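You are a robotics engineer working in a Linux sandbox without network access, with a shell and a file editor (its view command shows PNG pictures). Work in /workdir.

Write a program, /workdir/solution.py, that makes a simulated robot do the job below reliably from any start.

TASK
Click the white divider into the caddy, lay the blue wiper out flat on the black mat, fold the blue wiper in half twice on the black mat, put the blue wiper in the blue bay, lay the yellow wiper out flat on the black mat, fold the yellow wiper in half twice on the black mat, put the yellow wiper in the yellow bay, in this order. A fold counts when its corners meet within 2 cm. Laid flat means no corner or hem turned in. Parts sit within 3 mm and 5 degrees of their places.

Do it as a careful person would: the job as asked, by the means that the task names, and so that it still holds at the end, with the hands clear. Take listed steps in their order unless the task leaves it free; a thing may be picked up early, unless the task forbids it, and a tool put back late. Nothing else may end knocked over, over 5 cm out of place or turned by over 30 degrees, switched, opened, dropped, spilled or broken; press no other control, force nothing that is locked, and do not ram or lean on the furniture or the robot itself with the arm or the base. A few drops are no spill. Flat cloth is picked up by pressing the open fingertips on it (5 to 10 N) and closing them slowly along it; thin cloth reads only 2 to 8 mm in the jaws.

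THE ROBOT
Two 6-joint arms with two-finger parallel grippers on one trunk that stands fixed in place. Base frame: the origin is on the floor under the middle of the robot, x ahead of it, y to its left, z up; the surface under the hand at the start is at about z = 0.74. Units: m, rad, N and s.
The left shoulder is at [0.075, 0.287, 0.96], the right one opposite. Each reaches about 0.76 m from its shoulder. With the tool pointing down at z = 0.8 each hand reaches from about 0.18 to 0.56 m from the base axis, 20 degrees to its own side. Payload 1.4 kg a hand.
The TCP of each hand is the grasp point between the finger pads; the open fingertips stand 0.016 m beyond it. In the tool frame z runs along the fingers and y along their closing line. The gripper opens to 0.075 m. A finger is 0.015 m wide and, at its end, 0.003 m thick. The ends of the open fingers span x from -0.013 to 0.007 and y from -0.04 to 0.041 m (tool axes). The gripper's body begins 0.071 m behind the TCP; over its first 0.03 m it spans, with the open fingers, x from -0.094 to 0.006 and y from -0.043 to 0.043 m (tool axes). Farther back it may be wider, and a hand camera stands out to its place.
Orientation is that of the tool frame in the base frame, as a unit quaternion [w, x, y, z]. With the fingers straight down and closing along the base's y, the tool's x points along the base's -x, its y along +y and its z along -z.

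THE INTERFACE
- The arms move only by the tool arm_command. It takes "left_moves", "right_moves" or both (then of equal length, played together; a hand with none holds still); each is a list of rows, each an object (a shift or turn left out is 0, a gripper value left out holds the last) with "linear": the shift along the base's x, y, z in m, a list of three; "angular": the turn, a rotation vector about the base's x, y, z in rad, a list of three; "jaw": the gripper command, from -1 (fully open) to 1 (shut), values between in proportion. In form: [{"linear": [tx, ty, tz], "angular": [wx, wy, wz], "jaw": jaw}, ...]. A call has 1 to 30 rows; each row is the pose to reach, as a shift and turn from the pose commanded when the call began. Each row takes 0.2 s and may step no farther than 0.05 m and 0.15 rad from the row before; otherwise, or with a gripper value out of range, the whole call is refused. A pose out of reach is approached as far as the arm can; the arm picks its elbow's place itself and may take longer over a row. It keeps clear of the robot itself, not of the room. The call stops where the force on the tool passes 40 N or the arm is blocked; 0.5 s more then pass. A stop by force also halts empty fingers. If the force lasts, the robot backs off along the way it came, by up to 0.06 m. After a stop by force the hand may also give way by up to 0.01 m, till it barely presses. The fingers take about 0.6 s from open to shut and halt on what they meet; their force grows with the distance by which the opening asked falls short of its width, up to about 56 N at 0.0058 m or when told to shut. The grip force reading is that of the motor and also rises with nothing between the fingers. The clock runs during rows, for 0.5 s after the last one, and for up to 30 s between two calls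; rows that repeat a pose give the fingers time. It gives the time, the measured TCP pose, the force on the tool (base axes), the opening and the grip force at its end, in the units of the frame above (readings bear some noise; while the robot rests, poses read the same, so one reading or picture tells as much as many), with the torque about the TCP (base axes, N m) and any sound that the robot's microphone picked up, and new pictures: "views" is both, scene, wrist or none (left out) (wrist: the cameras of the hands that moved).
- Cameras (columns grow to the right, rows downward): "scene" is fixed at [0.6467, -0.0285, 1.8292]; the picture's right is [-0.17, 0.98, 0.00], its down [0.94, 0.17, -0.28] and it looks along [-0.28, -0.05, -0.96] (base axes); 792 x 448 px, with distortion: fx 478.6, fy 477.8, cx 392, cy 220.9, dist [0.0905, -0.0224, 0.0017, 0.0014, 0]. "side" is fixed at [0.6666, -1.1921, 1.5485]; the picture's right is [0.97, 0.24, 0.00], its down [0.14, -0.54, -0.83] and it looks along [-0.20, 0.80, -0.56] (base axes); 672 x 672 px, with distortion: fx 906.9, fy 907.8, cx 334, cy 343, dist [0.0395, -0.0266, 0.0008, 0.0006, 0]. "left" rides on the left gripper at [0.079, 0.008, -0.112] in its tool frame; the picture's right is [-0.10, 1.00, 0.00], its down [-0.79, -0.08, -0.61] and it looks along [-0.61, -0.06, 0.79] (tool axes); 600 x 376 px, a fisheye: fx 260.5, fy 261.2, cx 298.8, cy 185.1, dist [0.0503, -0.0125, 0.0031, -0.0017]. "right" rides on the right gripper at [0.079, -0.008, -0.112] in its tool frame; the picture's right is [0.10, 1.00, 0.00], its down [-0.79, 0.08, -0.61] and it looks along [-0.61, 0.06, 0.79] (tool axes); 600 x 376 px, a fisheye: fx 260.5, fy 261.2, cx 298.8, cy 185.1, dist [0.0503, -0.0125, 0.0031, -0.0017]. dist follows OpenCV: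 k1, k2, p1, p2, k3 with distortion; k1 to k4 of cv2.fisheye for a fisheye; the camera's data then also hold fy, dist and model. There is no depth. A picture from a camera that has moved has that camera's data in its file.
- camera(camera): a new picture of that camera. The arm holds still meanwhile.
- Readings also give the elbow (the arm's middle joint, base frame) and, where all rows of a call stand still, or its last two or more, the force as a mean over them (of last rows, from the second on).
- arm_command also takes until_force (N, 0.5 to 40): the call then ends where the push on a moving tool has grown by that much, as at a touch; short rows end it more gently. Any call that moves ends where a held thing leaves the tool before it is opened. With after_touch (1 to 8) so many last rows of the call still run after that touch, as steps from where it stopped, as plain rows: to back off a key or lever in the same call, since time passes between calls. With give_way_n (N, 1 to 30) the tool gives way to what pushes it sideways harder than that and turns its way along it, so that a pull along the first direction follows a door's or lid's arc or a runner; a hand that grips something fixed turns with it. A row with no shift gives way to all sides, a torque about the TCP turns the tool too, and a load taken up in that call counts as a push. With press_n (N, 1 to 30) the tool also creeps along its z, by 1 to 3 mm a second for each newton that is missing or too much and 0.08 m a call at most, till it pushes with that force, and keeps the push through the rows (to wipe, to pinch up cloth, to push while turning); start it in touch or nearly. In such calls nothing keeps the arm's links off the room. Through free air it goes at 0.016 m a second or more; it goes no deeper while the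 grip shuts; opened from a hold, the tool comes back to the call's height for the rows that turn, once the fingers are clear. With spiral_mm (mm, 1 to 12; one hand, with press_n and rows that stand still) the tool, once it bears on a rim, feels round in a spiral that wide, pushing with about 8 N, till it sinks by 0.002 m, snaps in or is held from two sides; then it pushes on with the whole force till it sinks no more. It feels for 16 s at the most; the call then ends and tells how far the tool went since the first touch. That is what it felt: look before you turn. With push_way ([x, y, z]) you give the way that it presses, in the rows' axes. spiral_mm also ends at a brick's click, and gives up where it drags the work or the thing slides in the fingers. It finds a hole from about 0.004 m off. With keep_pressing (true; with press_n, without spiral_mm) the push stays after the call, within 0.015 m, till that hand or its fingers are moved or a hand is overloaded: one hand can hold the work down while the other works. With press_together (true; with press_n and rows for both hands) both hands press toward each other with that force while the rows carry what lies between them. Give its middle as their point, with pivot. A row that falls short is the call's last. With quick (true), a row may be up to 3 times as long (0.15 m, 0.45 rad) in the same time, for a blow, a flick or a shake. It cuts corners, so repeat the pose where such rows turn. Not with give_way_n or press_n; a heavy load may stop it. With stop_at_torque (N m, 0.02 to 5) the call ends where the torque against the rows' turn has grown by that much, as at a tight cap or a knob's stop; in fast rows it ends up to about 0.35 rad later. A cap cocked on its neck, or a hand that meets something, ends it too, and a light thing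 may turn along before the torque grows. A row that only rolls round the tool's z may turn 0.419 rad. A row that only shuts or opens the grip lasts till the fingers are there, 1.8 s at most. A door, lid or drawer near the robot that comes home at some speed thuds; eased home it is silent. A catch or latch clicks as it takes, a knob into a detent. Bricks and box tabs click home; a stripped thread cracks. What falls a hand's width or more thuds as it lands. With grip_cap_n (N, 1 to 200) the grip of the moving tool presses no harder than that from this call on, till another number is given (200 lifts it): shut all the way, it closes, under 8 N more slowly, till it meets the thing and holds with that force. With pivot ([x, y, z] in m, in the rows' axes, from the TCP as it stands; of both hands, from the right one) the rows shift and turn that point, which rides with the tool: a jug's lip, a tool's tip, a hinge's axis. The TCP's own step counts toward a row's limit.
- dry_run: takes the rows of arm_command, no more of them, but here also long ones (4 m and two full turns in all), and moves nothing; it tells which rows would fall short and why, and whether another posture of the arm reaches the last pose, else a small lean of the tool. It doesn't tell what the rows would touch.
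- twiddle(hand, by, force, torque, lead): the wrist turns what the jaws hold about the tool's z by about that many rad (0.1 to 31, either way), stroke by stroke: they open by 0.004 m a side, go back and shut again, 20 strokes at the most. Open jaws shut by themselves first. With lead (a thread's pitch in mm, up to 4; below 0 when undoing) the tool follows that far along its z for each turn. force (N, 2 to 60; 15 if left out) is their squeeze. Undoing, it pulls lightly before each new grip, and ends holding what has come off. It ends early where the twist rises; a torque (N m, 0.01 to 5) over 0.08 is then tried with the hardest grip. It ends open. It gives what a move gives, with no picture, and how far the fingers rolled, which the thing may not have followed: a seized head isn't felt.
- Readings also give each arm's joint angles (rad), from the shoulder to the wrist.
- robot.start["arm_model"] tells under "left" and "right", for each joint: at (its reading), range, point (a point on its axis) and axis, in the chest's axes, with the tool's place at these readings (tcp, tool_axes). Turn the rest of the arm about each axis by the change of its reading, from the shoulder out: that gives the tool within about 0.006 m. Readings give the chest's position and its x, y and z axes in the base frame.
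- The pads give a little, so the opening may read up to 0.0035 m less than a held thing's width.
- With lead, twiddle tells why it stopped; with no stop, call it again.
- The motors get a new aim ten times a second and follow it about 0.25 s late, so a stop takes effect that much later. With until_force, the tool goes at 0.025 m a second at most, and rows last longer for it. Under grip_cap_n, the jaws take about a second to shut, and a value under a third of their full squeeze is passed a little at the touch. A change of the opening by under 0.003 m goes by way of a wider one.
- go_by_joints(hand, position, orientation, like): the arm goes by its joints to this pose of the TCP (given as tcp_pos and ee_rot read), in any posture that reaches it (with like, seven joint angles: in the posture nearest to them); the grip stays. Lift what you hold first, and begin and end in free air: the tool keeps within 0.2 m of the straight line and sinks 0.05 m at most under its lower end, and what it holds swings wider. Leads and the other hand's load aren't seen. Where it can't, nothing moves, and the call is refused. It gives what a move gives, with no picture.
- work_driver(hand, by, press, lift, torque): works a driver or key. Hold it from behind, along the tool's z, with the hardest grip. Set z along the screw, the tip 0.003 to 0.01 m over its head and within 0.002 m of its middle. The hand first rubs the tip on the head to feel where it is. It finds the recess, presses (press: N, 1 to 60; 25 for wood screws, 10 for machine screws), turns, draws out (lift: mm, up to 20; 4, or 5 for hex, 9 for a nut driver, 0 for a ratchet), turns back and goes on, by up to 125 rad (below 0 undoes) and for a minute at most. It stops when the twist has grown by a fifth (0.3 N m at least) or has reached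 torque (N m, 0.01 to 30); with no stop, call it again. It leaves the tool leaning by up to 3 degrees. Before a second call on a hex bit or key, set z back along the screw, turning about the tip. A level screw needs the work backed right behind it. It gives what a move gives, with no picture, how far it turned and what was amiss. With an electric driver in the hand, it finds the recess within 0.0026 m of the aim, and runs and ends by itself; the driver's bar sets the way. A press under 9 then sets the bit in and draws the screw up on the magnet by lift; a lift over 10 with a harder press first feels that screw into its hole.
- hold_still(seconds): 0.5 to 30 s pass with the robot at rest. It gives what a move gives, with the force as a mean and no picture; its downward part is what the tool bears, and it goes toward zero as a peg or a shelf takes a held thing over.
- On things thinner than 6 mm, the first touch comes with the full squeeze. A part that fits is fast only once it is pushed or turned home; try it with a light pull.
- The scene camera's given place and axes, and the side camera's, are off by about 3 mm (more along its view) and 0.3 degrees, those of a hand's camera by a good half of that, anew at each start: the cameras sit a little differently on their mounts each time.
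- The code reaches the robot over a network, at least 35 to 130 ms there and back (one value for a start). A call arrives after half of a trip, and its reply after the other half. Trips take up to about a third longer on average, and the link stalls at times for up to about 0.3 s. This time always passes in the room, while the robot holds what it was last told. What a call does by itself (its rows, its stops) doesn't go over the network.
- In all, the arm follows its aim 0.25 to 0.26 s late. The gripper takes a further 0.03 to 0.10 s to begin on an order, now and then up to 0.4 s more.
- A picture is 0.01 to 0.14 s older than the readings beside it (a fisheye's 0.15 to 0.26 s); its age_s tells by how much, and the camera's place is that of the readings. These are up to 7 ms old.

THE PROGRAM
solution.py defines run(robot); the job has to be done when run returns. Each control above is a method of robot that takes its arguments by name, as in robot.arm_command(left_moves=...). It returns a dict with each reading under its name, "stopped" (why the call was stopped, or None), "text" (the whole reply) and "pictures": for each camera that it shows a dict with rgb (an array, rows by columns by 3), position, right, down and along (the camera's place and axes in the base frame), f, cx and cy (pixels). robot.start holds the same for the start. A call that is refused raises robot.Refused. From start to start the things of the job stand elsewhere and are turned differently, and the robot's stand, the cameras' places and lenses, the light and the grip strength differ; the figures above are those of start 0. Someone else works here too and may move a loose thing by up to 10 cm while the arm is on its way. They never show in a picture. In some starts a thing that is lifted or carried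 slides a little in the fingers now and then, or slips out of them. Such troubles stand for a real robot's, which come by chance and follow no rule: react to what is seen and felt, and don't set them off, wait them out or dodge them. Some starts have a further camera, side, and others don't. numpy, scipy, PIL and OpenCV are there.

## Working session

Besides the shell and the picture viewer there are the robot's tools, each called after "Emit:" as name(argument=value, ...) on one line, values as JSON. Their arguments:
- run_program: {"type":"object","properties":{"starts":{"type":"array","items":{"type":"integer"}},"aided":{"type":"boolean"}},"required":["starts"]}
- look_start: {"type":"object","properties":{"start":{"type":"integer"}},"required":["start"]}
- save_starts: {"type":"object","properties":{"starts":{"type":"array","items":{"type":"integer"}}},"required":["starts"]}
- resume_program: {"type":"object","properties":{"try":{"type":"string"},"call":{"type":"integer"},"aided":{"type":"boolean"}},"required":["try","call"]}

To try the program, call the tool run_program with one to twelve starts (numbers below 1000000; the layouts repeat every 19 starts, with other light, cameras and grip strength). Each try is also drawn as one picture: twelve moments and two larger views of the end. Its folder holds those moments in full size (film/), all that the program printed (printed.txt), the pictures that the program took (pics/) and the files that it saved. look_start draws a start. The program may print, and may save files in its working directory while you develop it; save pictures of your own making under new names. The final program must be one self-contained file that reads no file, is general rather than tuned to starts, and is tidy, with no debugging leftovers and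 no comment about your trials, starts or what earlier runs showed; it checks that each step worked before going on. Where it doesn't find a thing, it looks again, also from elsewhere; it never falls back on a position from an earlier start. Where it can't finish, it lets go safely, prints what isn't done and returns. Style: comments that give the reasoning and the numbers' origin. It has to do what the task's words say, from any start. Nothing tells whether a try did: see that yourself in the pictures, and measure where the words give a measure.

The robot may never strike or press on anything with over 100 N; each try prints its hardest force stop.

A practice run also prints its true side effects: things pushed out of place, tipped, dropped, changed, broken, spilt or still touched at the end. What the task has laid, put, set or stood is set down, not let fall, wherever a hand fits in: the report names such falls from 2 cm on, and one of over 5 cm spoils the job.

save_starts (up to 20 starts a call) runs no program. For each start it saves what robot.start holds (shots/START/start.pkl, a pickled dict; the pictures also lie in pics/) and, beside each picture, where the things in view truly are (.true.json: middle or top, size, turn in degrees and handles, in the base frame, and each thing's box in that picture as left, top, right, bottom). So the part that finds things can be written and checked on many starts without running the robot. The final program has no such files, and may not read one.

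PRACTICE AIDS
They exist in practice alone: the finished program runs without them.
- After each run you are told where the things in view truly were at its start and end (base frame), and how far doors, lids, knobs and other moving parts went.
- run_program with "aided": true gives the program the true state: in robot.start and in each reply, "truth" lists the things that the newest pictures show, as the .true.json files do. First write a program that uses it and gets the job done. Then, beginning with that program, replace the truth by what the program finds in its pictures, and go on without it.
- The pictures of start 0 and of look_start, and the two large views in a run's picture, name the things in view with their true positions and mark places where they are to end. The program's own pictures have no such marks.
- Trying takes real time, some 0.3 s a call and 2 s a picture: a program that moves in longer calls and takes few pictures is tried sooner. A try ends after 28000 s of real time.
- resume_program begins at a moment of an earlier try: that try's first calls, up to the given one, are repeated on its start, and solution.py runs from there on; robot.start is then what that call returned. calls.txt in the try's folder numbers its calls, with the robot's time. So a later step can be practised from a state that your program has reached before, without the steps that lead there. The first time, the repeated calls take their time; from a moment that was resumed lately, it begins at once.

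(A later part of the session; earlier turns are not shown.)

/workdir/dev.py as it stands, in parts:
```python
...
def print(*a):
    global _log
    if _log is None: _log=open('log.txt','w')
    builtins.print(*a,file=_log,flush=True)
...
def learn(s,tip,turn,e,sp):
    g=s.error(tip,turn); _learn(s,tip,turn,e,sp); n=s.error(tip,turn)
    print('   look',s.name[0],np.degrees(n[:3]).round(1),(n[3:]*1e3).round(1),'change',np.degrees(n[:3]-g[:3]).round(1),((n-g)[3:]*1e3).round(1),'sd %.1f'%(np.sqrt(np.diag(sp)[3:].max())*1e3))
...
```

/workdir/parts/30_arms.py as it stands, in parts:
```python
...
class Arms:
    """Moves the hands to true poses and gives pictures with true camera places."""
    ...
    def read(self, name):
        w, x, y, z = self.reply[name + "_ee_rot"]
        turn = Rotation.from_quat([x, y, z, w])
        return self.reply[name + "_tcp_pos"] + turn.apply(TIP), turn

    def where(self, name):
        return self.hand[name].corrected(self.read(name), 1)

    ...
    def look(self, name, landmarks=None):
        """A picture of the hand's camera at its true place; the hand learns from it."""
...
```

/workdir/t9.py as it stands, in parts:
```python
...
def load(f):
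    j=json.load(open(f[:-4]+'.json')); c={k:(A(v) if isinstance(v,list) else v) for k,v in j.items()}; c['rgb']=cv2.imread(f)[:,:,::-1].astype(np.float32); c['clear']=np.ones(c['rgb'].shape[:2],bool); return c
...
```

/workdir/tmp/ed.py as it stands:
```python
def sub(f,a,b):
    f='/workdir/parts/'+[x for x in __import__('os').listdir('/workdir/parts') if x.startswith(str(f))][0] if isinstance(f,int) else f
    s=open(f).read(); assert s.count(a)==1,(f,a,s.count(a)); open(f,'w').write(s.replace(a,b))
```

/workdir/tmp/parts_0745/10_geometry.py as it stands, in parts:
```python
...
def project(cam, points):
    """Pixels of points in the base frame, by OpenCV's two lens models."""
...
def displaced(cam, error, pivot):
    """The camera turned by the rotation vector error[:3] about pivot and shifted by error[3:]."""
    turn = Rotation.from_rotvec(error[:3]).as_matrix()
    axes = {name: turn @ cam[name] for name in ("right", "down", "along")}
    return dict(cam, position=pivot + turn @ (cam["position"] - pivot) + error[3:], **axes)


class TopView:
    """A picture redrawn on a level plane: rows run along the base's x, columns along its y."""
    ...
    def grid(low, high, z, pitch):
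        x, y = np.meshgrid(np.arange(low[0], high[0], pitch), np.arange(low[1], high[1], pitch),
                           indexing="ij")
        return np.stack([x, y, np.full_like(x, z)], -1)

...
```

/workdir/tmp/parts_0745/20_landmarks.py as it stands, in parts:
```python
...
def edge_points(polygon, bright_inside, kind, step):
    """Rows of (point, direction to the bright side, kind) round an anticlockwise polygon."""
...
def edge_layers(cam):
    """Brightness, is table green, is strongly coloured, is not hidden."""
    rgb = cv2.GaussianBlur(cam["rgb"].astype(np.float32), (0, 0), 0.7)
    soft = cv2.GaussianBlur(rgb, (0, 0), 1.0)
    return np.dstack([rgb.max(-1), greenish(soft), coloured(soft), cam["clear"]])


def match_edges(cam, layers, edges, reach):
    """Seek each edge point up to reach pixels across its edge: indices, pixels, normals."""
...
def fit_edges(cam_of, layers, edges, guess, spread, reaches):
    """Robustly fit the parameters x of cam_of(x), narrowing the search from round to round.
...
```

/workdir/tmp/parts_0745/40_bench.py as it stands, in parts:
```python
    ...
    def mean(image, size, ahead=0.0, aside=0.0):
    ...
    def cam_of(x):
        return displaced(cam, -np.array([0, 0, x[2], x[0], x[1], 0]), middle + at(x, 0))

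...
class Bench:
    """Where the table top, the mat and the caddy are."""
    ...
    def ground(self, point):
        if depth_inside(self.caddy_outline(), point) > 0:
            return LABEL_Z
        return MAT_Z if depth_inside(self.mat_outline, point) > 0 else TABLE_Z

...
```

```bash
cd /workdir/tmp; cp -r ../parts parts_0830; cat ed.py; cat > e5.py <<'E'
from ed import sub
sub(20,'GREEN_EDGE, LABEL_EDGE = 0, 1  # what lies on an edge\'s bright side','''# The bright side of an edge: the table round a dark thing, a label, or the table at its own rim.
GREEN_EDGE, LABEL_EDGE, TABLE_RIM = range(3)''')
sub(20,'good &= np.where(edges[index, 6, None] == GREEN_EDGE, light[..., 1] > 0.5, label)','good &= np.where(edges[index, 6, None] == LABEL_EDGE, label, light[..., 1] > 0.5)')
sub(20,'''def fit_edges(cam_of, layers, edges, guess, spread, reaches):
    """Robustly fit the parameters x of cam_of(x), narrowing the search from round to round.
''','''def fit_edges(model, layers, guess, spread, reaches):
    """Robustly fit x so that model(x), a camera and edges, matches, in an ever narrower search.
''')
sub(20,'match_edges(cam_of(x), layers, edges, reach)','match_edges(*model(x), layers, reach)')
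sub(20,'def match_edges(cam, layers, edges, reach):','def match_edges(cam, edges, layers, reach):')
sub(20,'''            return ((project(cam_of(v), edges[index, :3]) - pixel) * normal).sum(1)''','''            cam, edges = model(v)
            return ((project(cam, edges[index, :3]) - pixel) * normal).sum(1)''')
sub(40,'''    def cam_of(x):
        return displaced(cam, -np.array([0, 0, x[2], x[0], x[1], 0]), middle + at(x, 0))

    x, _, fitted = fit_edges(cam_of, edge_layers(cam), edges, np.zeros(3),
''','''    def model(x):
        return displaced(cam, -np.array([0, 0, x[2], x[0], x[1], 0]), middle + at(x, 0)), edges

    x, _, fitted = fit_edges(model, edge_layers(cam), np.zeros(3),
''')
sub(40,'edge_points(outline, True, GREEN_EDGE, 0.015)','edge_points(outline, True, TABLE_RIM, 0.015)')
sub(30,'''        # Unseen, the hand may be''','''
        def model(x):
            # The table's rim is known to 2 mm only. Taken as exact, the narrow strip between it
            # and the mat would set the scale, and put the hand's height off by a centimetre.
            shifted = edges.copy()
            shifted[:, :3] += x[6] * edges[:, 3:6] * (edges[:, 6:] == TABLE_RIM)
            return displaced(cam, x[:6], tip), shifted

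        # Unseen, the hand may be''')
sub(30,'''        error, information, fitted = fit_edges(lambda x: displaced(cam, x, tip), edge_layers(cam),
                                               edges, guess,
                                               np.diag([angle] * 3 + [shift] * 3) ** 2, reaches)
        if len(fitted) >= 35:
            hand.learn(tip, turn, error, np.linalg.inv(information / 2 + np.eye(6) * 100))
        cam["located"] = len(fitted) >= 100
        if not cam["located"]:
            error = hand.error(tip, turn)
''','''        x, information, fitted = fit_edges(model, edge_layers(cam), np.append(guess, 0),
                                           np.diag([angle] * 3 + [shift] * 3 + [0.002]) ** 2,
                                           reaches)
        if len(fitted) >= 35:
            # Neighbouring edge points err alike, so they count half.
            known = information / 2 + np.diag(np.power([0.1] * 3 + [0.01] * 3 + [0.002], -2))
            hand.learn(tip, turn, x[:6], np.linalg.inv(known)[:6, :6])
        cam["located"] = len(fitted) >= 100
        error = x[:6] if cam["located"] else hand.error(tip, turn)
''')
E
python3 e5.py
cat > rl.py <<'E'
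# replay the left hand's first looks
import sys,glob,json,pickle,re,numpy as np
src=sys.argv[1]
for f in sorted(glob.glob(src+'/*.py')): exec(open(f).read())
A=np.array; np.set_printoptions(suppress=True,precision=1,linewidth=200)
st=pickle.load(open('/workdir/shots/0/start.pkl','rb'))
def pose_of(cam):
    c0=st['pictures']['left']; w,x,y,z=st['left_ee_rot']; R0=Rotation.from_quat([x,y,z,w]).as_matrix()
    M=lambda c:np.column_stack([c['right'],c['down'],c['along']])
    R=M(cam)@M(c0).T@R0; tcp=cam['position']-R@R0.T@(A(c0['position'])-st['left_tcp_pos'])
    return tcp,np.roll(Rotation.from_matrix(R).as_quat(),1)
class Rob: start=st
out=[]
for d in sorted(glob.glob('/workdir/runs/2[67][3589]_start*')):
    k=sorted(glob.glob(d+'/k*.pkl'))
    if not k or d[-12:-9] in('263','275'): continue
    c,T,B=pickle.load(open(k[0],'rb')); b=Bench.__new__(Bench); b.__dict__.update(B)
    if 'TABLE_RIM' in globals(): b.fixed_edges=b.fixed_edges.copy(); b.fixed_edges[np.abs(b.fixed_edges[:,2]-TABLE_Z)<1e-6,6]=TABLE_RIM
    L=open(d+'/log.txt').read().split('\n'); looks=[]; last=None
    for i,l in enumerate(L):
        m=re.search(r'\| l \[([^\]]*)\].*?gap ([\d.]+)',l)
        if m: last=(A(eval(m[1])),float(m[2])/1e3)
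        if 'look l' in l:
            tz=[re.search(r'\| l \[([^\]]*)\]',x) for x in L[i:i+9] if 'touch/stay' in x]
            looks.append((*last,eval(tz[0][1])[2] if tz and tz[0] else None))
    a=Arms(Rob); a.landmarks=b.landmarks; a.grey_patch=TopView.grid(b.mat-.14,b.mat+.14,MAT_Z,.005); res=[];first=[]
    for f in sorted(glob.glob(d+'/pics/*_left.json'))[1:]:
        cam={k:(A(v) if isinstance(v,list) else v) for k,v in json.load(open(f)).items()}; tcp,q=pose_of(cam)
        if not looks: break
        if norm(tcp-looks[0][0])>0.003: continue
        _,gap,tz=looks.pop(0); cam['rgb']=cv2.imread(f[:-4]+'png')[...,::-1]
        a.reply=dict(left_tcp_pos=tcp,left_ee_rot=q,left_finger_gap=gap,pictures={'left':cam}); a.look('left')
        first.append((a.read('left'),a.hand['left'].error(*a.read('left'))))
        if tz: res.append((tz-0.016+first[-1][1][5]-b.ground(tcp))*1e3)
        if len(first)>=8: break
    print(d[-12:],first[0][1][3:]*1e3,'touch z',A(res)); out.append(res)
print('first',np.mean([r[0] for r in out]),np.std([r[0] for r in out]),'second',np.std([r[1] for r in out if len(r)>1]),'rest',np.std(sum([r[2:] for r in out],[])))
E
(python3 rl.py parts_0830 > o1.txt 2>&1 &  python3 rl.py ../parts > o2.txt 2>&1; wait); paste -d'\n' o1.txt o2.txt | cut -c1-110 | grep -E "176|217|173|174|186|192|197|183|207|184|first|Error"
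```

```text
def sub(f,a,b):
    f='/workdir/parts/'+[x for x in __import__('os').listdir('/workdir/parts') if x.startswith(str(f))][0] if isinstance(f,int) else f
    s=open(f).read(); assert s.count(a)==1,(f,a,s.count(a)); open(f,'w').write(s.replace(a,b))
265_start173 [11.5 -4.8  7.2] touch z [ 4.3  1.1 -0.7 -0.6  0.2  0.5 -0.9]
265_start173 [11.9 -8.2  4.8] touch z [ 1.9  1.3 -0.7 -0.7  0.2  0.9 -0.9]
265_start174 [-2.5 -4.6  8.4] touch z [8.3 2.9 3.8 2.3 4.3 4.3 5.9]
265_start174 [-4.  -8.8  5.6] touch z [5.5 2.8 3.4 2.2 4.3 4.2 5.8]
265_start176 [-7.8 10.6 10.4] touch z [13.5 17.4  6.7  9.   8.1  9.5]
265_start176 [-8.8  8.8  5.8] touch z [ 8.9 12.1  6.6  8.9  7.9  9.1]
265_start183 [-3.8 -4.3 -6.5] touch z [-3.4 -4.4 -4.2 -2.9 -3.  -3.3 -1.8 -2.9]
265_start183 [-2.2  1.2 -4. ] touch z [-0.9 -0.6  0.1  0.8 -2.1 -2.6 -1.  -2.7]
273_start184 [-4.4 -2.8  3.5] touch z [8.4 8.1 3.5 6.8 2.6 5.1 3.  4.2]
273_start184 [-4.4 -3.7  3.3] touch z [8.2 7.2 3.3 6.1 2.6 4.9 2.9 4.1]
273_start186 [-7.9  8.2  7.7] touch z [5.4 5.7 6.4 6.2 6.2 5.8 5.9]
273_start186 [-7.4  9.5  9.8] touch z [7.5 5.6 6.6 6.2 6.4 5.8 6. ]
273_start192 [11.5 -8.4  7.5] touch z [ 4.5  0.4  0.2  0.7  1.3  2.3 -0.1]
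273_start192 [11.9 -8.1  7.6] touch z [ 4.6  0.6  0.2  0.7  1.2  2.2 -0.3]
278_start197 [ 1.8 -3.8  8.1] touch z [7.5 1.2 3.3 1.5 1.6 1.2 2.4]
278_start197 [ 0.9 -6.2  3.3] touch z [2.7 1.6 2.4 1.5 1.7 1.3 2.3]
278_start207 [ -1.3 -11.3  -3.2] touch z [ 2.1 -2.5 -1.1 -1.7 -1.4  0.8 -2.5]
278_start207 [  0.7 -10.8  -2.9] touch z [ 2.4  0.1  0.5 -1.6 -1.   0.9 -1.8]
279_start217 [-5.7 10.8 19. ] touch z [20.9]
279_start217 [-4.8  6.3  8.3] touch z [10.2]
first 3.7294447220172464 4.160474450840885 second 3.3684693152383214 rest 2.167124498984474
first 3.3105247515690572 2.5434714881010656 second 2.4727757478295627 rest 1.9695780993795844
```

```bash
cd /workdir; cat tmp/feat.py; ls runs | sed -n '/^25[0-9]/,$p' | cut -d_ -f1 | uniq -c | tr '\n' ' '; python3 tmp/feat.py 257,258,259,260,261,262,263,264,265,273,278,279 2>&1 | tail -110
```

```text
import sys; sys.path.insert(0,'/workdir')
from dev import *
import an
rows=[]
for d in an.dirs(*sys.argv[1:]):
    for a in an.attempts(d):
        if 'fold2' not in a: continue
        r=a['fold2']; cam,T,b=pickle.load(open(glob.glob(d+'/k%03d_*fold2.pkl'%r['i'])[0],'rb')); B=Bench.__new__(Bench); B.__dict__=b
        o=Outline.find(cam,B,a['col']); q=Quad(o); ang=heading(q.corners[1]-q.corners[0]); u,v=toward(q.angle),toward(q.angle+90); p=o.points-q.middle; X,Y=p@u*1e3,p@v*1e3
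        C=A(r['C'])[a['o']]; S=(C-C[3])*1e3
        rows.append((spread(C),'%s %4s%s =%2d/%2d | sides %s | xl %3d yf %3d wav %2d blunt %s sh %3d share %d| %s (%s)'%(d.split('/')[-1][:3],a['s'],a['col'][0],spread(C),spread(C[:,:2]),an.I(q.sides*1e3-140),np.ptp(X[Y>20])-140,np.ptp(Y[X>20])-140,q.waviness*1e3,an.I(q.bluntness[2:]*1e3),q.shear*1e3,o.share*1e3,an.I(S[:3,0]),an.I(S[:3,1]))))
builtins.print('\n'.join(r[1] for r in sorted(rows)))
      1 250       1 251       1 252       1 253       1 254       1 255       1 256       1 257       1 258       1 259       1 260       1 261       1 262       1 263      12 264      12 265       1 266       1 267       1 268       1 269       1 270       1 271       1 272      12 273       1 274       1 275       1 276       1 277      12 278      12 279 Traceback (most recent call last):
  File "/workdir/tmp/feat.py", line 5, in <module>
    for d in an.dirs(*sys.argv[1:]):
             ~~~~~~~^^^^^^^^^^^^^^^
  File "/workdir/an.py", line 4, in dirs
    def dirs(*runs): return [d for n in runs for d in sorted(glob.glob('/workdir/runs/%03d_*'%int(n)),key=lambda d:int(d.split('start')[-1]))]
                                                                                              ~~~^^^
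ValueError: invalid literal for int() with base 10: '257,258,259,260,261,262,263,264,265,273,278,279'
```

```bash
cd /workdir; ls runs | cut -d_ -f1 | uniq -c | awk '$1>5' | tail -9 | tr '\n' ' '; echo; python3 tmp/feat.py 264 265 273 278 279 2>&1 | tail -110; cat an.py
```

```text
     12 223      12 231      12 240      12 242      12 264      12 265      12 273      12 278      12 279 
265  180y =12/11 | sides   3   7   9   2 | xl   9 yf   6 wav  1 blunt  19  15 sh   0 share 263|   7   2   1 ( -7  -7   3)
264  162y =12/ 8 | sides   6   4   6   4 | xl   6 yf   4 wav  2 blunt  15  18 sh   0 share 258|   2   0   2 ( -5  -6   2)
273  194y =12/ 9 | sides   4   2   9   4 | xl   9 yf   4 wav  1 blunt  17  20 sh  -2 share 259|   8   6   1 (  5   2   8)
265  178b =12/11 | sides   1   5  12   4 | xl  10 yf   6 wav  2 blunt  22  21 sh   3 share 265|   7   0  -1 ( -2   7   1)
279  211b =12/12 | sides   5   5   8   4 | xl   6 yf   6 wav  2 blunt  21  18 sh   1 share 260|   7   2   3 (  0  11  -1)
265  179y =12/10 | sides   3   3   9   5 | xl   7 yf   4 wav  2 blunt  15  21 sh  -2 share 258|   7   4   1 (  8   5   5)
265  172b =13/11 | sides   7   9   2   3 | xl   6 yf   9 wav  2 blunt  21  13 sh   3 share 264|  -2  -6   0 ( -5   6   5)
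278  204b =13/13 | sides   5  10   1   4 | xl   5 yf  10 wav  3 blunt  17  13 sh  -2 share 264|  -2  -3  -2 ( -6   7   5)
265  175y =13/12 | sides   5   7   9   3 | xl  10 yf   7 wav  1 blunt  19  17 sh   2 share 265|   7   3   3 ( -2  -5   8)
273  188y =13/13 | sides   4   0  13   1 | xl  11 yf   4 wav  4 blunt  17  20 sh  -4 share 258|  13  10   2 (  2  -1   1)
265  181y =13/13 | sides   2   6  11   2 | xl   9 yf   6 wav  2 blunt  23  18 sh   5 share 261|   8   6  -1 (  0  -4   8)
273  192y =13/ 7 | sides  -1   1   8   2 | xl   8 yf   3 wav  2 blunt  16  20 sh  -2 share 258|   7   4   1 (  1   0   3)
273  190b =14/10 | sides   5   9   1   5 | xl   4 yf   8 wav  2 blunt  18  13 sh   2 share 259|   3   2  -1 ( -4   1   6)
273  186y =14/14 | sides   1   8   8   1 | xl   9 yf   8 wav  2 blunt  17  25 sh   0 share 265|  10   8   3 ( -4  10   0)
279  210y =14/14 | sides   6   5   4   1 | xl   5 yf   4 wav  2 blunt  21  17 sh   2 share 254|  -2  -3 -10 (  7   1  10)
264  160y =14/14 | sides   2   9   8   4 | xl   7 yf   8 wav  2 blunt  22  17 sh   2 share 260|   5  -3  -1 ( -7   5  -1)
265  177y =14/14 | sides   3  11  12   2 | xl  10 yf  10 wav  1 blunt  27  20 sh  -2 share 268|   8  -2   1 ( -4   6   2)
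273  187b =14/12 | sides   5   9   6   3 | xl   7 yf   9 wav  2 blunt  15  16 sh  -1 share 266|   2   3  -3 ( -7   3   4)
264  169b =15/15 | sides   6   7   7   6 | xl   8 yf   8 wav  2 blunt  22  19 sh   2 share 266|   3  -6   0 (-10   2  -2)
264  164b =15/13 | sides   6   3   6   5 | xl   7 yf   4 wav  1 blunt  18  14 sh   1 share 258|   1  -5  -1 (-13  -4  -4)
279  218b =15/15 | sides   4   8  12   5 | xl  10 yf   9 wav  2 blunt  18  24 sh  -1 share 268|   6   2   1 ( -4  11   8)
265  180b =15/14 | sides   6  10  12   7 | xl  11 yf  10 wav  2 blunt  24  18 sh   2 share 272|   6   3   1 (-11  -3   3)
265  181b =16/11 | sides   8   6   6   8 | xl   6 yf   7 wav  3 blunt  22  15 sh   4 share 263|   5   2  -1 ( -5  -2   5)
265  183y =16/16 | sides   4  10   8   1 | xl   6 yf  10 wav  1 blunt  24  16 sh   0 share 262|   4  -5  -1 ( -6   8   3)
273  185b =16/14 | sides   6  10   9   4 | xl   8 yf   9 wav  3 blunt  22  24 sh  -1 share 264|   0  -6  -2 (  4  13   5)
273  186b =17/17 | sides   4  14   5   4 | xl   5 yf  13 wav  2 blunt  28  19 sh   0 share 266|   3  -5   0 ( -4  11   5)
265  173y =17/13 | sides   2   8   9   1 | xl   7 yf   6 wav  2 blunt  22  16 sh   4 share 257|   7   0   0 ( -1  -7   7)
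278  207b =17/14 | sides   4  11   9   7 | xl   8 yf  11 wav  1 blunt  15  14 sh  -3 share 268|   6   1   1 ( -8   6  -1)
278  204y =17/17 | sides   3  11  10   2 | xl   9 yf  11 wav  2 blunt  15  21 sh  -2 share 267|   4   1  -2 ( -4  13   6)
279  208b =17/14 | sides   7  14   4   6 | xl   5 yf  14 wav  1 blunt  22  20 sh   0 share 272|  -1  -5  -2 (  3  14   5)
273  196b =17/17 | sides   5   7  13   2 | xl  10 yf   7 wav  4 blunt  13  23 sh   2 share 262|   7   0  -2 ( -5  11   1)
273  184y =17/13 | sides   3   7   4   2 | xl   4 yf   7 wav  1 blunt  18  17 sh  -1 share 256|  -1   4   1 (  0  13   3)
265  172y =18/14 | sides   1   4  12   5 | xl  10 yf   5 wav  1 blunt  15  22 sh   0 share 262|   8   6   1 ( 12  10   8)
273  184b =18/ 7 | sides   8   4   5   7 | xl   5 yf   4 wav  1 blunt  17  18 sh  -1 share 262|  -2  -2  -5 (  2   4  -3)
279  210b =18/16 | sides   5  14   3   1 | xl   5 yf  12 wav  2 blunt  23  15 sh   5 share 266|  -3  -7   1 (  1  15   1)
273  192b =18/14 | sides   4   1   7   6 | xl   8 yf   4 wav  1 blunt  18  19 sh  -2 share 259|  13  12   4 (  7   4  11)
264  168b =18/18 | sides   6  12   3   4 | xl   6 yf  11 wav  1 blunt  17  16 sh   4 share 268|  -2 -12  -2 (-11   4  -2)
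264  169y =19/12 | sides   5  10   8  -1 | xl   9 yf   8 wav  3 blunt  17  17 sh  -4 share 261|   2   4   0 ( -7  -1   5)
265  177b =19/18 | sides   5   7   2   6 | xl   5 yf   8 wav  2 blunt  22  13 sh   3 share 262|   1  -7  -1 (-10   7   0)
264  165y =20/14 | sides   4   6   4   4 | xl   4 yf   6 wav  1 blunt  18  16 sh  -2 share 259|  -3  -1  -1 (-13  -1   1)
278  206b =20/14 | sides   6  12   5   5 | xl   6 yf  12 wav  2 blunt  26  15 sh   1 share 269|  -2 -12  -5 ( -3   8  -5)
278  207y =20/13 | sides   5   8   9   3 | xl   8 yf  10 wav  2 blunt  18  15 sh  -3 share 267|   1   2   1 ( -9   4  -1)
278  203b =20/17 | sides   5  11  10   5 | xl   9 yf  10 wav  1 blunt  13  13 sh  -1 share 268|   6   6 -10 ( -5   1   3)
265  174b =20/10 | sides   5   7  15   7 | xl  13 yf   9 wav  1 blunt  16  26 sh  -7 share 271|   1   8   1 ( -4   4   6)
279  208y =20/15 | sides   4   9  16   4 | xl  12 yf  13 wav  3 blunt  19  24 sh  -7 share 272|  11   8   0 ( -4  11   5)
265  176b =20/20 | sides   5  12  13   7 | xl  13 yf  10 wav  2 blunt  26  19 sh   4 share 273|   7   4  -1 (-13  -7   6)
264  161b =21/20 | sides   7   7   8   7 | xl   8 yf   8 wav  1 blunt  17  15 sh  -1 share 266|   6 -10   1 (-15  -2  -1)
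273  189y =21/13 | sides   4   2   9   2 | xl   8 yf   3 wav  1 blunt  17  23 sh  -4 share 257|   7  -3   1 (  3  -6   3)
265  175b =21/21 | sides   5   9   6   5 | xl   6 yf   9 wav  1 blunt  18  15 sh   2 share 265| -10 -10  -1 (-15   6   4)
278  198b =22/16 | sides   6   6   7   5 | xl   6 yf   8 wav  1 blunt  15  16 sh  -2 share 263|   6   1  -9 (-10  -3  -4)
264  163y =22/19 | sides   4  10   9   6 | xl   9 yf   8 wav  1 blunt  19  17 sh   0 share 264|   7  -2   0 (-15   2  -8)
278  201b =22/13 | sides   9   4  22   6 | xl  19 yf   3 wav  2 blunt  13  32 sh  -2 share 272|  12   4  -1 (  2  -9  -2)
265  183b =22/19 | sides   7   9   7   6 | xl  10 yf   9 wav  1 blunt  30  18 sh   3 share 269|  -8 -15  -7 (  8  12  -2)
279  211y =23/21 | sides   4   6   1   0 | xl   4 yf   5 wav  2 blunt  30  17 sh   7 share 254|  -5  -4 -15 ( 10  -5  14)
273  196y =23/17 | sides   3  11   4   5 | xl   4 yf  11 wav  2 blunt  17  25 sh  -2 share 262|  -4  -1   0 ( -3  14   5)
278  195b =23/23 | sides   6   9  13   3 | xl  12 yf   7 wav  4 blunt  28  17 sh  -2 share 263|  14  23  12 (  2  -1   9)
264  160b =23/19 | sides   6   9   5   5 | xl   6 yf  11 wav  3 blunt  24  15 sh   5 share 266|   0 -15  -3 ( -7   5  -3)
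279  216b =24/22 | sides   4  10   9   7 | xl   7 yf  11 wav  2 blunt  35  28 sh   4 share 267|   1 -13  -2 ( -1  17   3)
273  189b =25/24 | sides   3  15  13   4 | xl   9 yf  14 wav  2 blunt  34  29 sh   0 share 267|   6 -10  -1 ( -2  17  -4)
278  207b =25/25 | sides   1  20  10   3 | xl  10 yf  18 wav  2 blunt  33  22 sh   3 share 273|   5  -9  -1 ( -6  15  -4)
273  185y =25/24 | sides   3   6  10   6 | xl   8 yf   7 wav  2 blunt  20  29 sh  -3 share 261| -13   3  -7 ( -6  12  -6)
278  205b =25/24 | sides   7  18   8   2 | xl  12 yf  18 wav  4 blunt  30  26 sh  -1 share 280|   4  -9  -5 ( -8  13  -5)
278  200b =26/26 | sides  -1   9  16   5 | xl  13 yf   9 wav  4 blunt  36  35 sh -11 share 261| -14  -2  -3 ( 22   2  16)
278  205b =26/25 | sides   7  15   5   1 | xl  14 yf  14 wav  7 blunt  22  34 sh  -2 share 276|   8  -4 -15 (-10  10   2)
264  164y =26/26 | sides   4  15   0  -1 | xl   4 yf  13 wav  3 blunt  33  23 sh   6 share 257|   0 -13   0 (  1  20  -3)
265  178y =26/26 | sides  -1   6  15   3 | xl  13 yf   6 wav  3 blunt  30  15 sh   5 share 266|  26  21  11 ( -5  -8   5)
264  163b =26/26 | sides   5  17   3   4 | xl   7 yf  16 wav  3 blunt  13  19 sh   9 share 273|  -4 -21   0 ( -7  13  -1)
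264  170b =26/25 | sides   6  11   2   5 | xl   4 yf  12 wav  2 blunt  33  19 sh   7 share 264|   1 -17  -2 ( -7  11  -3)
264  167y =26/26 | sides  10  15   6   4 | xl   8 yf  14 wav  3 blunt  26  24 sh   0 share 270|   5  -7  -1 (-12  12  -5)
278  200b =27/24 | sides   6   9  19   2 | xl  16 yf   7 wav  3 blunt  32  26 sh   8 share 267|   8  -5 -16 ( -6   9 -10)
273  185y =28/28 | sides   4  18   6   7 | xl   5 yf  17 wav  2 blunt  30  15 sh   0 share 266|  -3 -11  -2 ( 16  26   4)
278  195b =28/28 | sides   7   8  16   4 | xl  15 yf   8 wav  3 blunt  24  30 sh   2 share 269|  12  10 -11 (-12  -7   4)
278  195b =28/28 | sides   6  20   8  -2 | xl   9 yf  19 wav  3 blunt  15  24 sh   0 share 270|   3 -14   0 ( -2  21   0)
264  161y =28/26 | sides   2   4  16  -2 | xl  14 yf   6 wav  3 blunt  31  24 sh   6 share 262|  23  13  10 (-14  -4  -1)
264  170y =31/31 | sides   4  19   7   1 | xl   6 yf  17 wav  2 blunt  42  22 sh   5 share 267|   4 -19  -3 (  1  22   3)
265  179b =31/29 | sides   6   6  10   3 | xl  12 yf  15 wav  8 blunt  39  15 sh   8 share 271|  -6 -24  -4 ( -4  18  -4)
278  205b =31/31 | sides   5  19  10   4 | xl  12 yf  19 wav  4 blunt  19  32 sh   0 share 280|   9  -8   1 ( -9  17  -1)
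264  165b =31/28 | sides   7   7  12   3 | xl  10 yf   9 wav  2 blunt  36  17 sh   0 share 265|  15  17   4 (-24 -18  -3)
264  167b =33/33 | sides   7  21   4   8 | xl  10 yf  18 wav  5 blunt  36  24 sh   6 share 274|   1 -17  -1 (-14  14  -6)
279  209b =33/32 | sides   6  16   4  -5 | xl  24 yf  15 wav 19 blunt  13  13 sh -11 share 278|  15  -8  -5 (-29 -12 -13)
279  215b =33/33 | sides   8  13   2   9 | xl   5 yf  11 wav  8 blunt  19  24 sh  -1 share 260|  -4  -2 -22 ( 14   3  25)
279  212b =34/32 | sides   4   7  19   0 | xl  21 yf   6 wav  4 blunt  35  15 sh   1 share 272|  16  -9   0 (-24  -3  -8)
279  218y =34/33 | sides   2   9  11  -1 | xl  10 yf  11 wav  5 blunt  20  24 sh   2 share 256|   4   2 -22 ( 10  -1  23)
273  187y =35/34 | sides   7  18  11  -2 | xl  19 yf  17 wav  8 blunt  13  26 sh  -2 share 286|  20  22  33 (-15  17 -10)
279  212y =35/35 | sides   5  12   6   2 | xl  14 yf  11 wav  7 blunt  43  17 sh   3 share 269|  22  24   4 (-28 -18   2)
278  197b =36/35 | sides   7  18   5  -4 | xl  14 yf  18 wav  9 blunt  11  15 sh  -2 share 273|  25   8  18 (-22   9 -25)
279  216y =36/36 | sides   1   2   7 -10 | xl   5 yf  12 wav 11 blunt  18  23 sh   4 share 250|   1   2 -25 (  2  -2  23)
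273  187y =37/36 | sides   3   7  12   6 | xl  11 yf   9 wav  4 blunt  15  29 sh   0 share 264|  10   7 -20 (  7  -6  19)
278  198y =38/36 | sides   9  13   7   0 | xl  11 yf  12 wav  5 blunt  41  15 sh   6 share 268|  15   1  18 (-29   5 -25)
279  219b =38/38 | sides   5  20  23  -5 | xl  18 yf  15 wav 20 blunt  50  15 sh   8 share 273|  25   6  30 (-24   2 -24)
265  174y =38/38 | sides   5  14   7   5 | xl   7 yf  14 wav  2 blunt  39  19 sh   7 share 267|   4   3 -17 ( -4 -16  17)
278  202y =41/40 | sides   7  21   0  -1 | xl  16 yf  20 wav 13 blunt  22  17 sh -11 share 281|  15  -1   3 (-31   6  -5)
278  200b =41/41 | sides  17  17  -8   2 | xl  17 yf  16 wav 14 blunt  13  17 sh -11 share 279|  13   4   4 (-39  -5 -13)
278  197b =42/41 | sides   6  22  11  -2 | xl  17 yf  19 wav  6 blunt  40  15 sh  -2 share 277|  23  11  32 (-34   6 -19)
264  168y =42/41 | sides   3  10   2   1 | xl   9 yf  10 wav  7 blunt  17  17 sh  -2 share 265| -16   1  -1 (-32   6   1)
278  206y =44/43 | sides   3  27 -13   2 | xl  15 yf  24 wav 21 blunt  15  24 sh  -7 share 280|  25  12  31 (-27  12 -27)
278  201b =44/42 | sides  13  26  -9   5 | xl  18 yf  24 wav 18 blunt  13  37 sh -10 share 287|  12  -8  -8 (-27  11  -2)
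273  189b =45/24 | sides   8   6   5   0 | xl   7 yf   7 wav  3 blunt  16  27 sh -20 share 259|   9  12 -12 (-22  -8  -9)
279  213y =46/46 | sides   3   3   6   2 | xl   5 yf  17 wav 15 blunt  17  21 sh  -1 share 262|   4   4 -30 ( -5 -13  19)
273  192b =47/47 | sides   5   5  25   7 | xl  21 yf   9 wav  3 blunt  17  15 sh  -6 share 274|  37  33  18 (-29  -9  -7)
278  203b =47/45 | sides   5  21  -2  -2 | xl  22 yf  20 wav 22 blunt  13  32 sh -16 share 284|  24  -8  -1 (-37  -4 -16)
279  219y =49/49 | sides   8  22   4   0 | xl   4 yf  23 wav 18 blunt  51  26 sh   7 share 269|   3   3 -28 ( -4 -11  27)
265  182b =49/49 | sides   9  38   7   4 | xl  17 yf  33 wav 13 blunt  17  18 sh   0 share 295|  14 -20  -1 (-13  23  -7)
278  197b =50/48 | sides   8  14  28  10 | xl  26 yf  19 wav 19 blunt  57  41 sh  -5 share 295|  21 -14   1 (-21  13 -13)
279  213b =55/55 | sides   4  19  26  -5 | xl  26 yf  13 wav 19 blunt  68  15 sh  12 share 273|  40  10  20 (-39 -10 -18)
278  201b =56/55 | sides  11  26 -12   3 | xl  14 yf  28 wav 23 blunt  13  32 sh -17 share 289|  12  -4   9 (-41  12 -17)
278  198y =56/56 | sides   5  18   5  -3 | xl  21 yf  15 wav 18 blunt  16  17 sh   0 share 277|  39  23  18 (-41  -5 -16)
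264  166b =61/61 | sides  -1  23  -2  -1 | xl   9 yf  23 wav 15 blunt  31  20 sh  -9 share 275|  19  12  15 (-58  -8 -12)
273  191b =61/61 | sides   5 -36  25   9 | xl  18 yf  28 wav 51 blunt  15  24 sh -26 share 292|  14 -34   0 (  0  38  -9)
278  206y =69/67 | sides   6  28 -16   9 | xl   6 yf  28 wav 20 blunt  26  34 sh -12 share 285|  -2 -10   2 (-51  16 -16)
import json,glob,sys,numpy as np,re,cv2,os
from numpy.linalg import norm
A=np.array
def dirs(*runs): return [d for n in runs for d in sorted(glob.glob('/workdir/runs/%03d_*'%int(n)),key=lambda d:int(d.split('start')[-1]))]
def recs(d): return [json.loads(l) for l in open(d+'/rec.jsonl')] if os.path.exists(d+'/rec.jsonl') else []
def spread(C): return max(norm(A(p)-q) for p in C for q in C)*1e3
def frame(a): a=np.radians(a); return A([[np.cos(a),-np.sin(a),0],[np.sin(a),np.cos(a),0],[0,0,1]])*1e3
def I(x): return ' '.join('%3d'%v for v in np.round(np.ravel(x)))
def attempts(d):
    """one dict per fold attempt; corner order LF, UF, UN, LN"""
    out=[]
    for r in recs(d):
        if r['l']=='flat':
            C=A(r['C']); c=C-C.mean(0); nr,fr,fl,nl=np.argsort(np.arctan2(c[:,1],c[:,0])); out.append(dict(O=[nr,fr,fl,nl],o=[nr,fr,fl,nl],col=r['col'],s=d.split('start')[-1],d=d,all=[])); out[-1]['O']=[nl,fl,fr,nr]
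        if out and out[-1]['col']==r['col']: out[-1][r['l']]=r; out[-1]['all'].append(r)
    return out
def sheet(items,h=200,W=1950):
    rows=[[]]; w=0
    for it in items:
        if it is None:
            if rows[-1]: rows.append([]); w=0
            continue
        f,l=it; im=cv2.imread(f) if isinstance(f,str) else f; im=cv2.resize(im,(im.shape[1]*h//im.shape[0],h),interpolation=cv2.INTER_AREA); cv2.putText(im,l,(2,12),0,0.42,(0,0,0),3); cv2.putText(im,l,(2,12),0,0.42,(255,255,255),1)
        if w+im.shape[1]>W: rows.append([]); w=0
        rows[-1].append(im); w+=im.shape[1]
    rows=[np.hstack(r) for r in rows if r]; W=max(r.shape[1] for r in rows); cv2.imwrite('/workdir/tmp/a.png',np.vstack([np.pad(r,((0,0),(0,W-r.shape[1]),(0,0))) for r in rows]))
def table(*runs):
    rows=[]
    print('start shear | fold1 d far,near lat far,near | same turned | G before,ruck,taut xlooks eL eR | end UF UN LN (lat) spread top | stowed')
    for d in dirs(*runs):
        for a in attempts(d):
            C=A(a['flat']['C'])[a['o']]; v=C[2]+C[3]-C[0]-C[1]; v/=norm(v); V=re.search('VARIANT '+a['col']+' (.)',open(d+'/log.txt').read()); o='%s%4s%s@%-3d'%(V[1] if V else '',a['s'],a['col'][0],a.get('strip',a['flat'])['call'])+I(A([C[2]-C[3]+C[1]-C[0]])@v*500)
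            for s in [a[l] for l in('fold1','strip') if l in a]:
                B=frame(s['angle']+90*(s['sides'][1]>s['sides'][0])); g=lambda r:A(r['C'])[a['O']]@B; S=g(s); o+='|'+I(A([S[1]-S[0],S[2]-S[3]]).T[:2])
            G=lambda S:(S[0]-S[1]+S[2]-S[3])[0]; L=lambda l:[r for r in a['all'] if r['l']==l]
            if 'ruck' in a and 'taut_r' in a: t=[r for r in L('tips_r') if r['gap'][1]>0.02]; o+='|'+I([G(g(r)) for r in (t[-1],a['ruck'],a['taut_r'])])+' x%d '%len(t)+I([2*((A(a['ruck'][k])@B)[0]-g(a['ruck'])[:,0].mean()) for k in('ltip','tip')])
            if 'fold2' in a: S=g(a['fold2']); S=S-S[0]; o+='|'+I(S[1:,0])+' ('+I(S[1:,1])+') =%2.0f %2.0f'%(spread(S/1e3),a['fold2']['top']*1e3-743)
            if 'stow' in a: o+='|'+I([spread(r['C']) for r in L('stow')][1:])
            rows.append(o)
    print('\n'.join(sorted(rows)))
def cone(*runs):
    rows=[]
    print('start shear | fold1 top-bottom x,y(along swing): lying, held | end P1 P2 P3 rel P4: x (y) (z) = spread flat top | stowed')
    for d in dirs(*runs):
        for a in attempts(d):
            C=A(a['flat']['C'])[a['o']]; v=C[2]+C[3]-C[0]-C[1]; v/=norm(v); V=re.search('VARIANT '+a['col']+' (.)',open(d+'/log.txt').read()); o='%s%4s%s@%-3d'%(V[1] if V else '',a['s'],a['col'][0],a['flat']['call'])+I(A([C[2]-C[3]+C[1]-C[0]])@v*500)
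            if 'fold1' in a:
                h=a['fold1']['hand']; O=a['o'] if h=='right' else a['o'][::-1]; g=lambda r:A(r['C'])[O]*[1e3,1e3 if h=='right' else -1e3,1e3]; S=g(a['fold1']); o+=' %s|'%h[0]+I((S[2]-S[3])[:2])+','+I((S[1]-S[0])[:2])
            if 'fold2' in a: S=g(a['fold2']); S=S-S[3]; o+='|'+I(S[:3,0])+' ('+I(S[:3,1])+') ('+I(S[:3,2])+') =%2.0f %2.0f %2.0f @%d'%(spread(S/1e3),spread(S[:,:2]/1e3),a['fold2']['top']*1e3-743,a['fold2']['call'])
            if 'stow' in a: o+='|'+I([spread(r['C']) for r in a['all'] if r['l']=='stow'][1:])
            rows.append(o)
    print('\n'.join(sorted(rows)))
def stows(*runs):
    print('change of P1,P2,P3 rel P4 in y: by line-up | scoop (P4 abs) | wall | in | released ; gap, pin travel')
    rows=[]
    for d in dirs(*runs):
        T=open(d+'/log.txt').read()
        for a in attempts(d):
            if 'fold2' not in a: continue
            R=a['all'][a['all'].index(a['fold2']):]; k=[i for i,r in enumerate(R) if r['l']=='scoop_r']
            if not k: continue
            V=re.search('VARIANT '+a['col']+' (.)',T); g=lambda r:A(r['C'])[a['o']][:,1]*1e3; f=lambda r:(g(r)-g(r)[3])[:3]; k=k[0]; S=[R[0]]+R[k-1:k+4]
            y=[float(re.search(r'^#%d .*\| r \[[^,]*, ([^,]*)'%(R[k]['call']-j),T,re.M)[1]) for j in range(1,4) if re.search(r'^#%d '%(R[k]['call']-j),T,re.M)]
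            rows.append('%s%4s%s '%(V[1] if V else '',a['s'],a['col'][0])+' |'.join(I(f(q)-f(p)) for p,q in zip(S,S[1:]))+' ; P4 %d gap %.1f hand %d'%(g(R[k])[3]-g(R[k-1])[3],R[k]['gap'][1]*1e3,(y[0]-y[-1])*1e3)+' end '+I(f(S[-1]))+' =%d'%spread(S[-1]['C']))
    print('\n'.join(sorted(rows)))
def close(run,start,call=2,key='fold2',hand='left'):
    """the corner stack in the first wrist picture after key"""
    import dev
    it=[]
    for d in dirs(run):
        for a in attempts(d):
            if key in a and (start=='all' or a['s']+a['col'][0] in start.split(',')):
                f=[f for f in sorted(glob.glob(d+'/pics/*_%s.png'%hand)) if int(f.split('/')[-1][:3])>=a[key]['call']][:1]
                if f:
                    c={k:A(v) if isinstance(v,list) else v for k,v in json.load(open(f[0][:-3]+'json')).items()}; x,y=dev.project(c,A(a[key]['C']).mean(0)); im=cv2.getRectSubPix(cv2.imread(f[0]),(170,110),(x+45,y+20)); it.append((cv2.resize(im,None,fx=3,fy=3,interpolation=cv2.INTER_CUBIC),a['s']+a['col'][0]))
    sheet(it,300)
def notes(*runs):
    for d in dirs(*runs):
        t=open(d+'/log.txt').read() if os.path.exists(d+'/log.txt') else open(d+'/printed.txt').read(); R=recs(d)
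        ev=[re.sub(r' the |; (trying again|starting over)\.| wiper( flat| away)?|Not done.*',' ',l).strip() for l in t.split('\n') if re.match(r'(Laying|Folding|Unfolding|Putting|Divider|Giving|\w*Error)',l)]
        print(d.split('start')[-1],'done',t.count('Done:'),'sees',[sum(r['l']=='see' and r['col']==c for r in R) for c in('blue','yellow')],re.sub(' +',' ','; '.join('%s%s'%(e,' x%d'%ev.count(e) if ev.count(e)>1 else '') for e in dict.fromkeys(ev)))[:260])
def show(run,start,pat='.',h=160,col=''):
    it=[]
    for s in str(start).split(','):
        for d in [d for d in dirs(run) if s=='all' or d.endswith('start'+s.rstrip('by'))]:
            it+=[(d+'/'+r['im'],'%s %s#%d'%(d.split('start')[-1],r['l'],r['call'])) for r in recs(d) if 'im' in r and re.match(pat,r['l']) and (s[-1] not in 'by' or r['col'][0]==s[-1])]+[None]*(s!='all')
    sheet(it,int(h))
def runs(rs,pat='.',h=200):
    it=[]
    for d in dirs(*rs.split(',')): it+=[(d+'/'+r['im'],'%s %s#%d'%(d.split('/')[-1].replace('start',''),r['l'],r['call'])) for r in recs(d) if 'im' in r and re.match(pat,r['l'])]+[None]
    sheet(it,int(h))
def folds(*runs):
    print('start flat sides shear | fold1 U-L far(al,lat) near | free Ufar-Lfar z | end rel Lfar: Ufar; Lnear; Unear = spread top | sides | stowed')
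    for d in dirs(*runs):
        for a in attempts(d):
            C=A(a['flat']['C'])[a['o']]; o='%4s%s@%-3d'%(a['s'],a['col'][0],a['flat']['call'])+I(norm(np.roll(C,-1,0)-C,axis=1)*1e3-285)+' s'+I((norm(C[0]-C[2])-norm(C[1]-C[3]))*707)
            nr,fr,fl,nl=a['o']; z='held_r1' in a; O=[fr,nr,fl,nl] if z else [nl,fl,nr,fr]; o+=' Z' if z else ' M'
            s=a.get('strip') or a.get('fold1')
            if s:
                B=frame(s['angle']+(-90 if z else 90)*(s['sides'][1]>s['sides'][0])); S=A(s['C'])[O]@B; o+='|'+I((S[1]-S[0])[:2])+','+I((S[3]-S[2])[:2])
                g=lambda l:A(a[l]['C'])[O]*1e3
                if 'free_r2' in a: S=g('free_r2'); o+=' |'+I(S[1]-S[0])
                if 'fold2' in a: S=g('fold2'); S=S-[*S[0,:2],743]; o+=' |'+';'.join(I(x) for x in S[1:])+' =%3.0f %2.0f |'%(spread(S/1e3),a['fold2']['top']*1e3-743)+I(A(a['fold2']['sides'])*1e3-140)
                if 'stow' in a: o+=' |'+I([spread(r['C']) for r in a['all'] if r['l']=='stow'][1:])
            print(o)
def flats(*runs):
    for d in dirs(*runs):
        o=d.split('start')[-1]+': '
        for l in open(d+'/log.txt'):
            if l.startswith('TEST quad'):
                v=[float(x) for x in re.findall(r'-?[\d.]+',l)]; o+='(%d)'%(v[0]*100) if v[0]<0.85 else '(k%d b%d w%d s%d)'%(285-min(v[1:5]),max(v[5:9]),v[9],v[11])
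            elif l.startswith('TEST smooth'): o+=''.join(re.findall(r'\d',l.split(']')[0]))
            elif l.startswith(('TEST hang','TEST tow l','TEST tow r','TEST swivel','TEST fetch')): o+=l[5].upper()+''.join(x[0].lower() for x in re.findall('Nip|Scoop',l))
            elif l.startswith('Laying'): o+='!'
            elif re.match(r'REC \d+ flat',l): o+=' // '
        print(o)
def tips(run,n=24):
    """the worst corners of the accepted flat states"""
    it=[]
    for d in dirs(run):
        for a in attempts(d):
            r=a['flat']; Q=A(r['Q']); C=A(r['C']); im=cv2.imread(d+'/'+r['im']); m=Q.mean(0)
            for i,q in enumerate(Q):
                c=C[norm(C-q,axis=1).argmin()]; off=(C-C.mean(0))[norm(C-q,axis=1).argmin()]; inn=(norm((q-m)[:2])-norm(off[:2]))*1e3; y,x=((q+(m-q)*0.06-m)[:2]/0.38*300+150)
                it.append((inn+c[2]*1e3-744,cv2.resize(cv2.getRectSubPix(im,(44,44),(x,y)),(160,160),interpolation=cv2.INTER_CUBIC),'%s%s.%d in%d z%d b%d'%(a['s'],a['col'][0],i,inn,c[2]*1e3-743,r['blunt'][i]*1e3)))
    it.sort(key=lambda x:-x[0]); sheet([x[1:] for x in it[:int(n)]],160)
def stages(run,start,pat='.'):
    for d in dirs(run):
        for a in attempts(d):
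            if a['s']+a['col'][0] in start.split(',') or start=='all':
                for r in a['all']:
                    if re.match(pat,r['l']): print('%s %-9s'%(a['s']+a['col'][0],r['l']),' |'.join(I(c) for c in A(r['C'])[a['o']]*1e3-[0,0,743]),' '.join(k+' '+I(A(r[k])*1e3-[0,0,743]) for k in('corner','tip') if k in r))
def gees(*runs):
    print('per right look: gap z: m far,near e')
    for d in dirs(*runs):
        for a in attempts(d):
            if 'taut_r' not in a: continue
            s=a['strip']; B=frame(s['angle']); S0=A(s['C'])[a['O']]@B; V=re.search('VARIANT '+a['col']+' (.)',open(d+'/log.txt').read()); o=(V[1] if V else '')+' '+a['s']+a['col'][0]
            for r in a['all']:
                if r['l'] in('tips_r','taut_r'): S=A(r['C'])[a['O']]@B; t=A(r['tip'])@B; D=S-S0; o+=' |%d z%d: %d,%d e%d'%(r['gap'][1]*1e3,t[2]-743,(D[0]-D[1])[0],(D[2]-D[3])[0],2*(t[0]-S[:,0].mean()))
            print(o)
def mirror(*runs):
    print('near minus far half (mean of plies), along,lat: mirror at taut | hung (+apart) | down | end || m far near: hung, down, end')
    for d in dirs(*runs):
        for a in attempts(d):
            if 'taut_r' not in a or 'fold2' not in a: continue
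            B=frame(a['strip']['angle']); g=lambda l:A(a[l]['C'])[a['O']]@B; R=A(a['taut_r']['tip'])@B; Lt=A(a['taut_l']['tip'])@B; v=(Lt-R)[:2]; sp=norm(v); v/=sp; u=A([v[1],-v[0]]); V=re.search('VARIANT '+a['col']+' (.)',open(d+'/log.txt').read())
            T=(g('taut_r')-R)[:,:2]; f,n=T[:2].mean(0),T[2:].mean(0); D=lambda S:S[2:].mean(0)-S[:2].mean(0); H=g('hung2'); m=lambda x:I([x[0]-x[1],x[3]-x[2]])
            print((V[1] if V else ''),a['s']+a['col'][0],I([-(n@u)-f@u,(n-f)@v]),'|',I([-D(H)[2],D(H)[1],D(H)[0]]),'|',I(D(g('down'))[:2]),'|',I(D(g('fold2'))[:2]),'||',m(-H[:,2]),',',m(g('down')[:,0]),',',m(g('fold2')[:,0]),'| line %d span %d inset'%(np.degrees(np.arctan2(-v[0],v[1])),sp),I([f@v,n@v]),'len',I([f@u]))
if __name__=='__main__':
    os.system('date +%T'); [globals()[f](*sys.argv[2:]) for f in sys.argv[1].split('+')]
```

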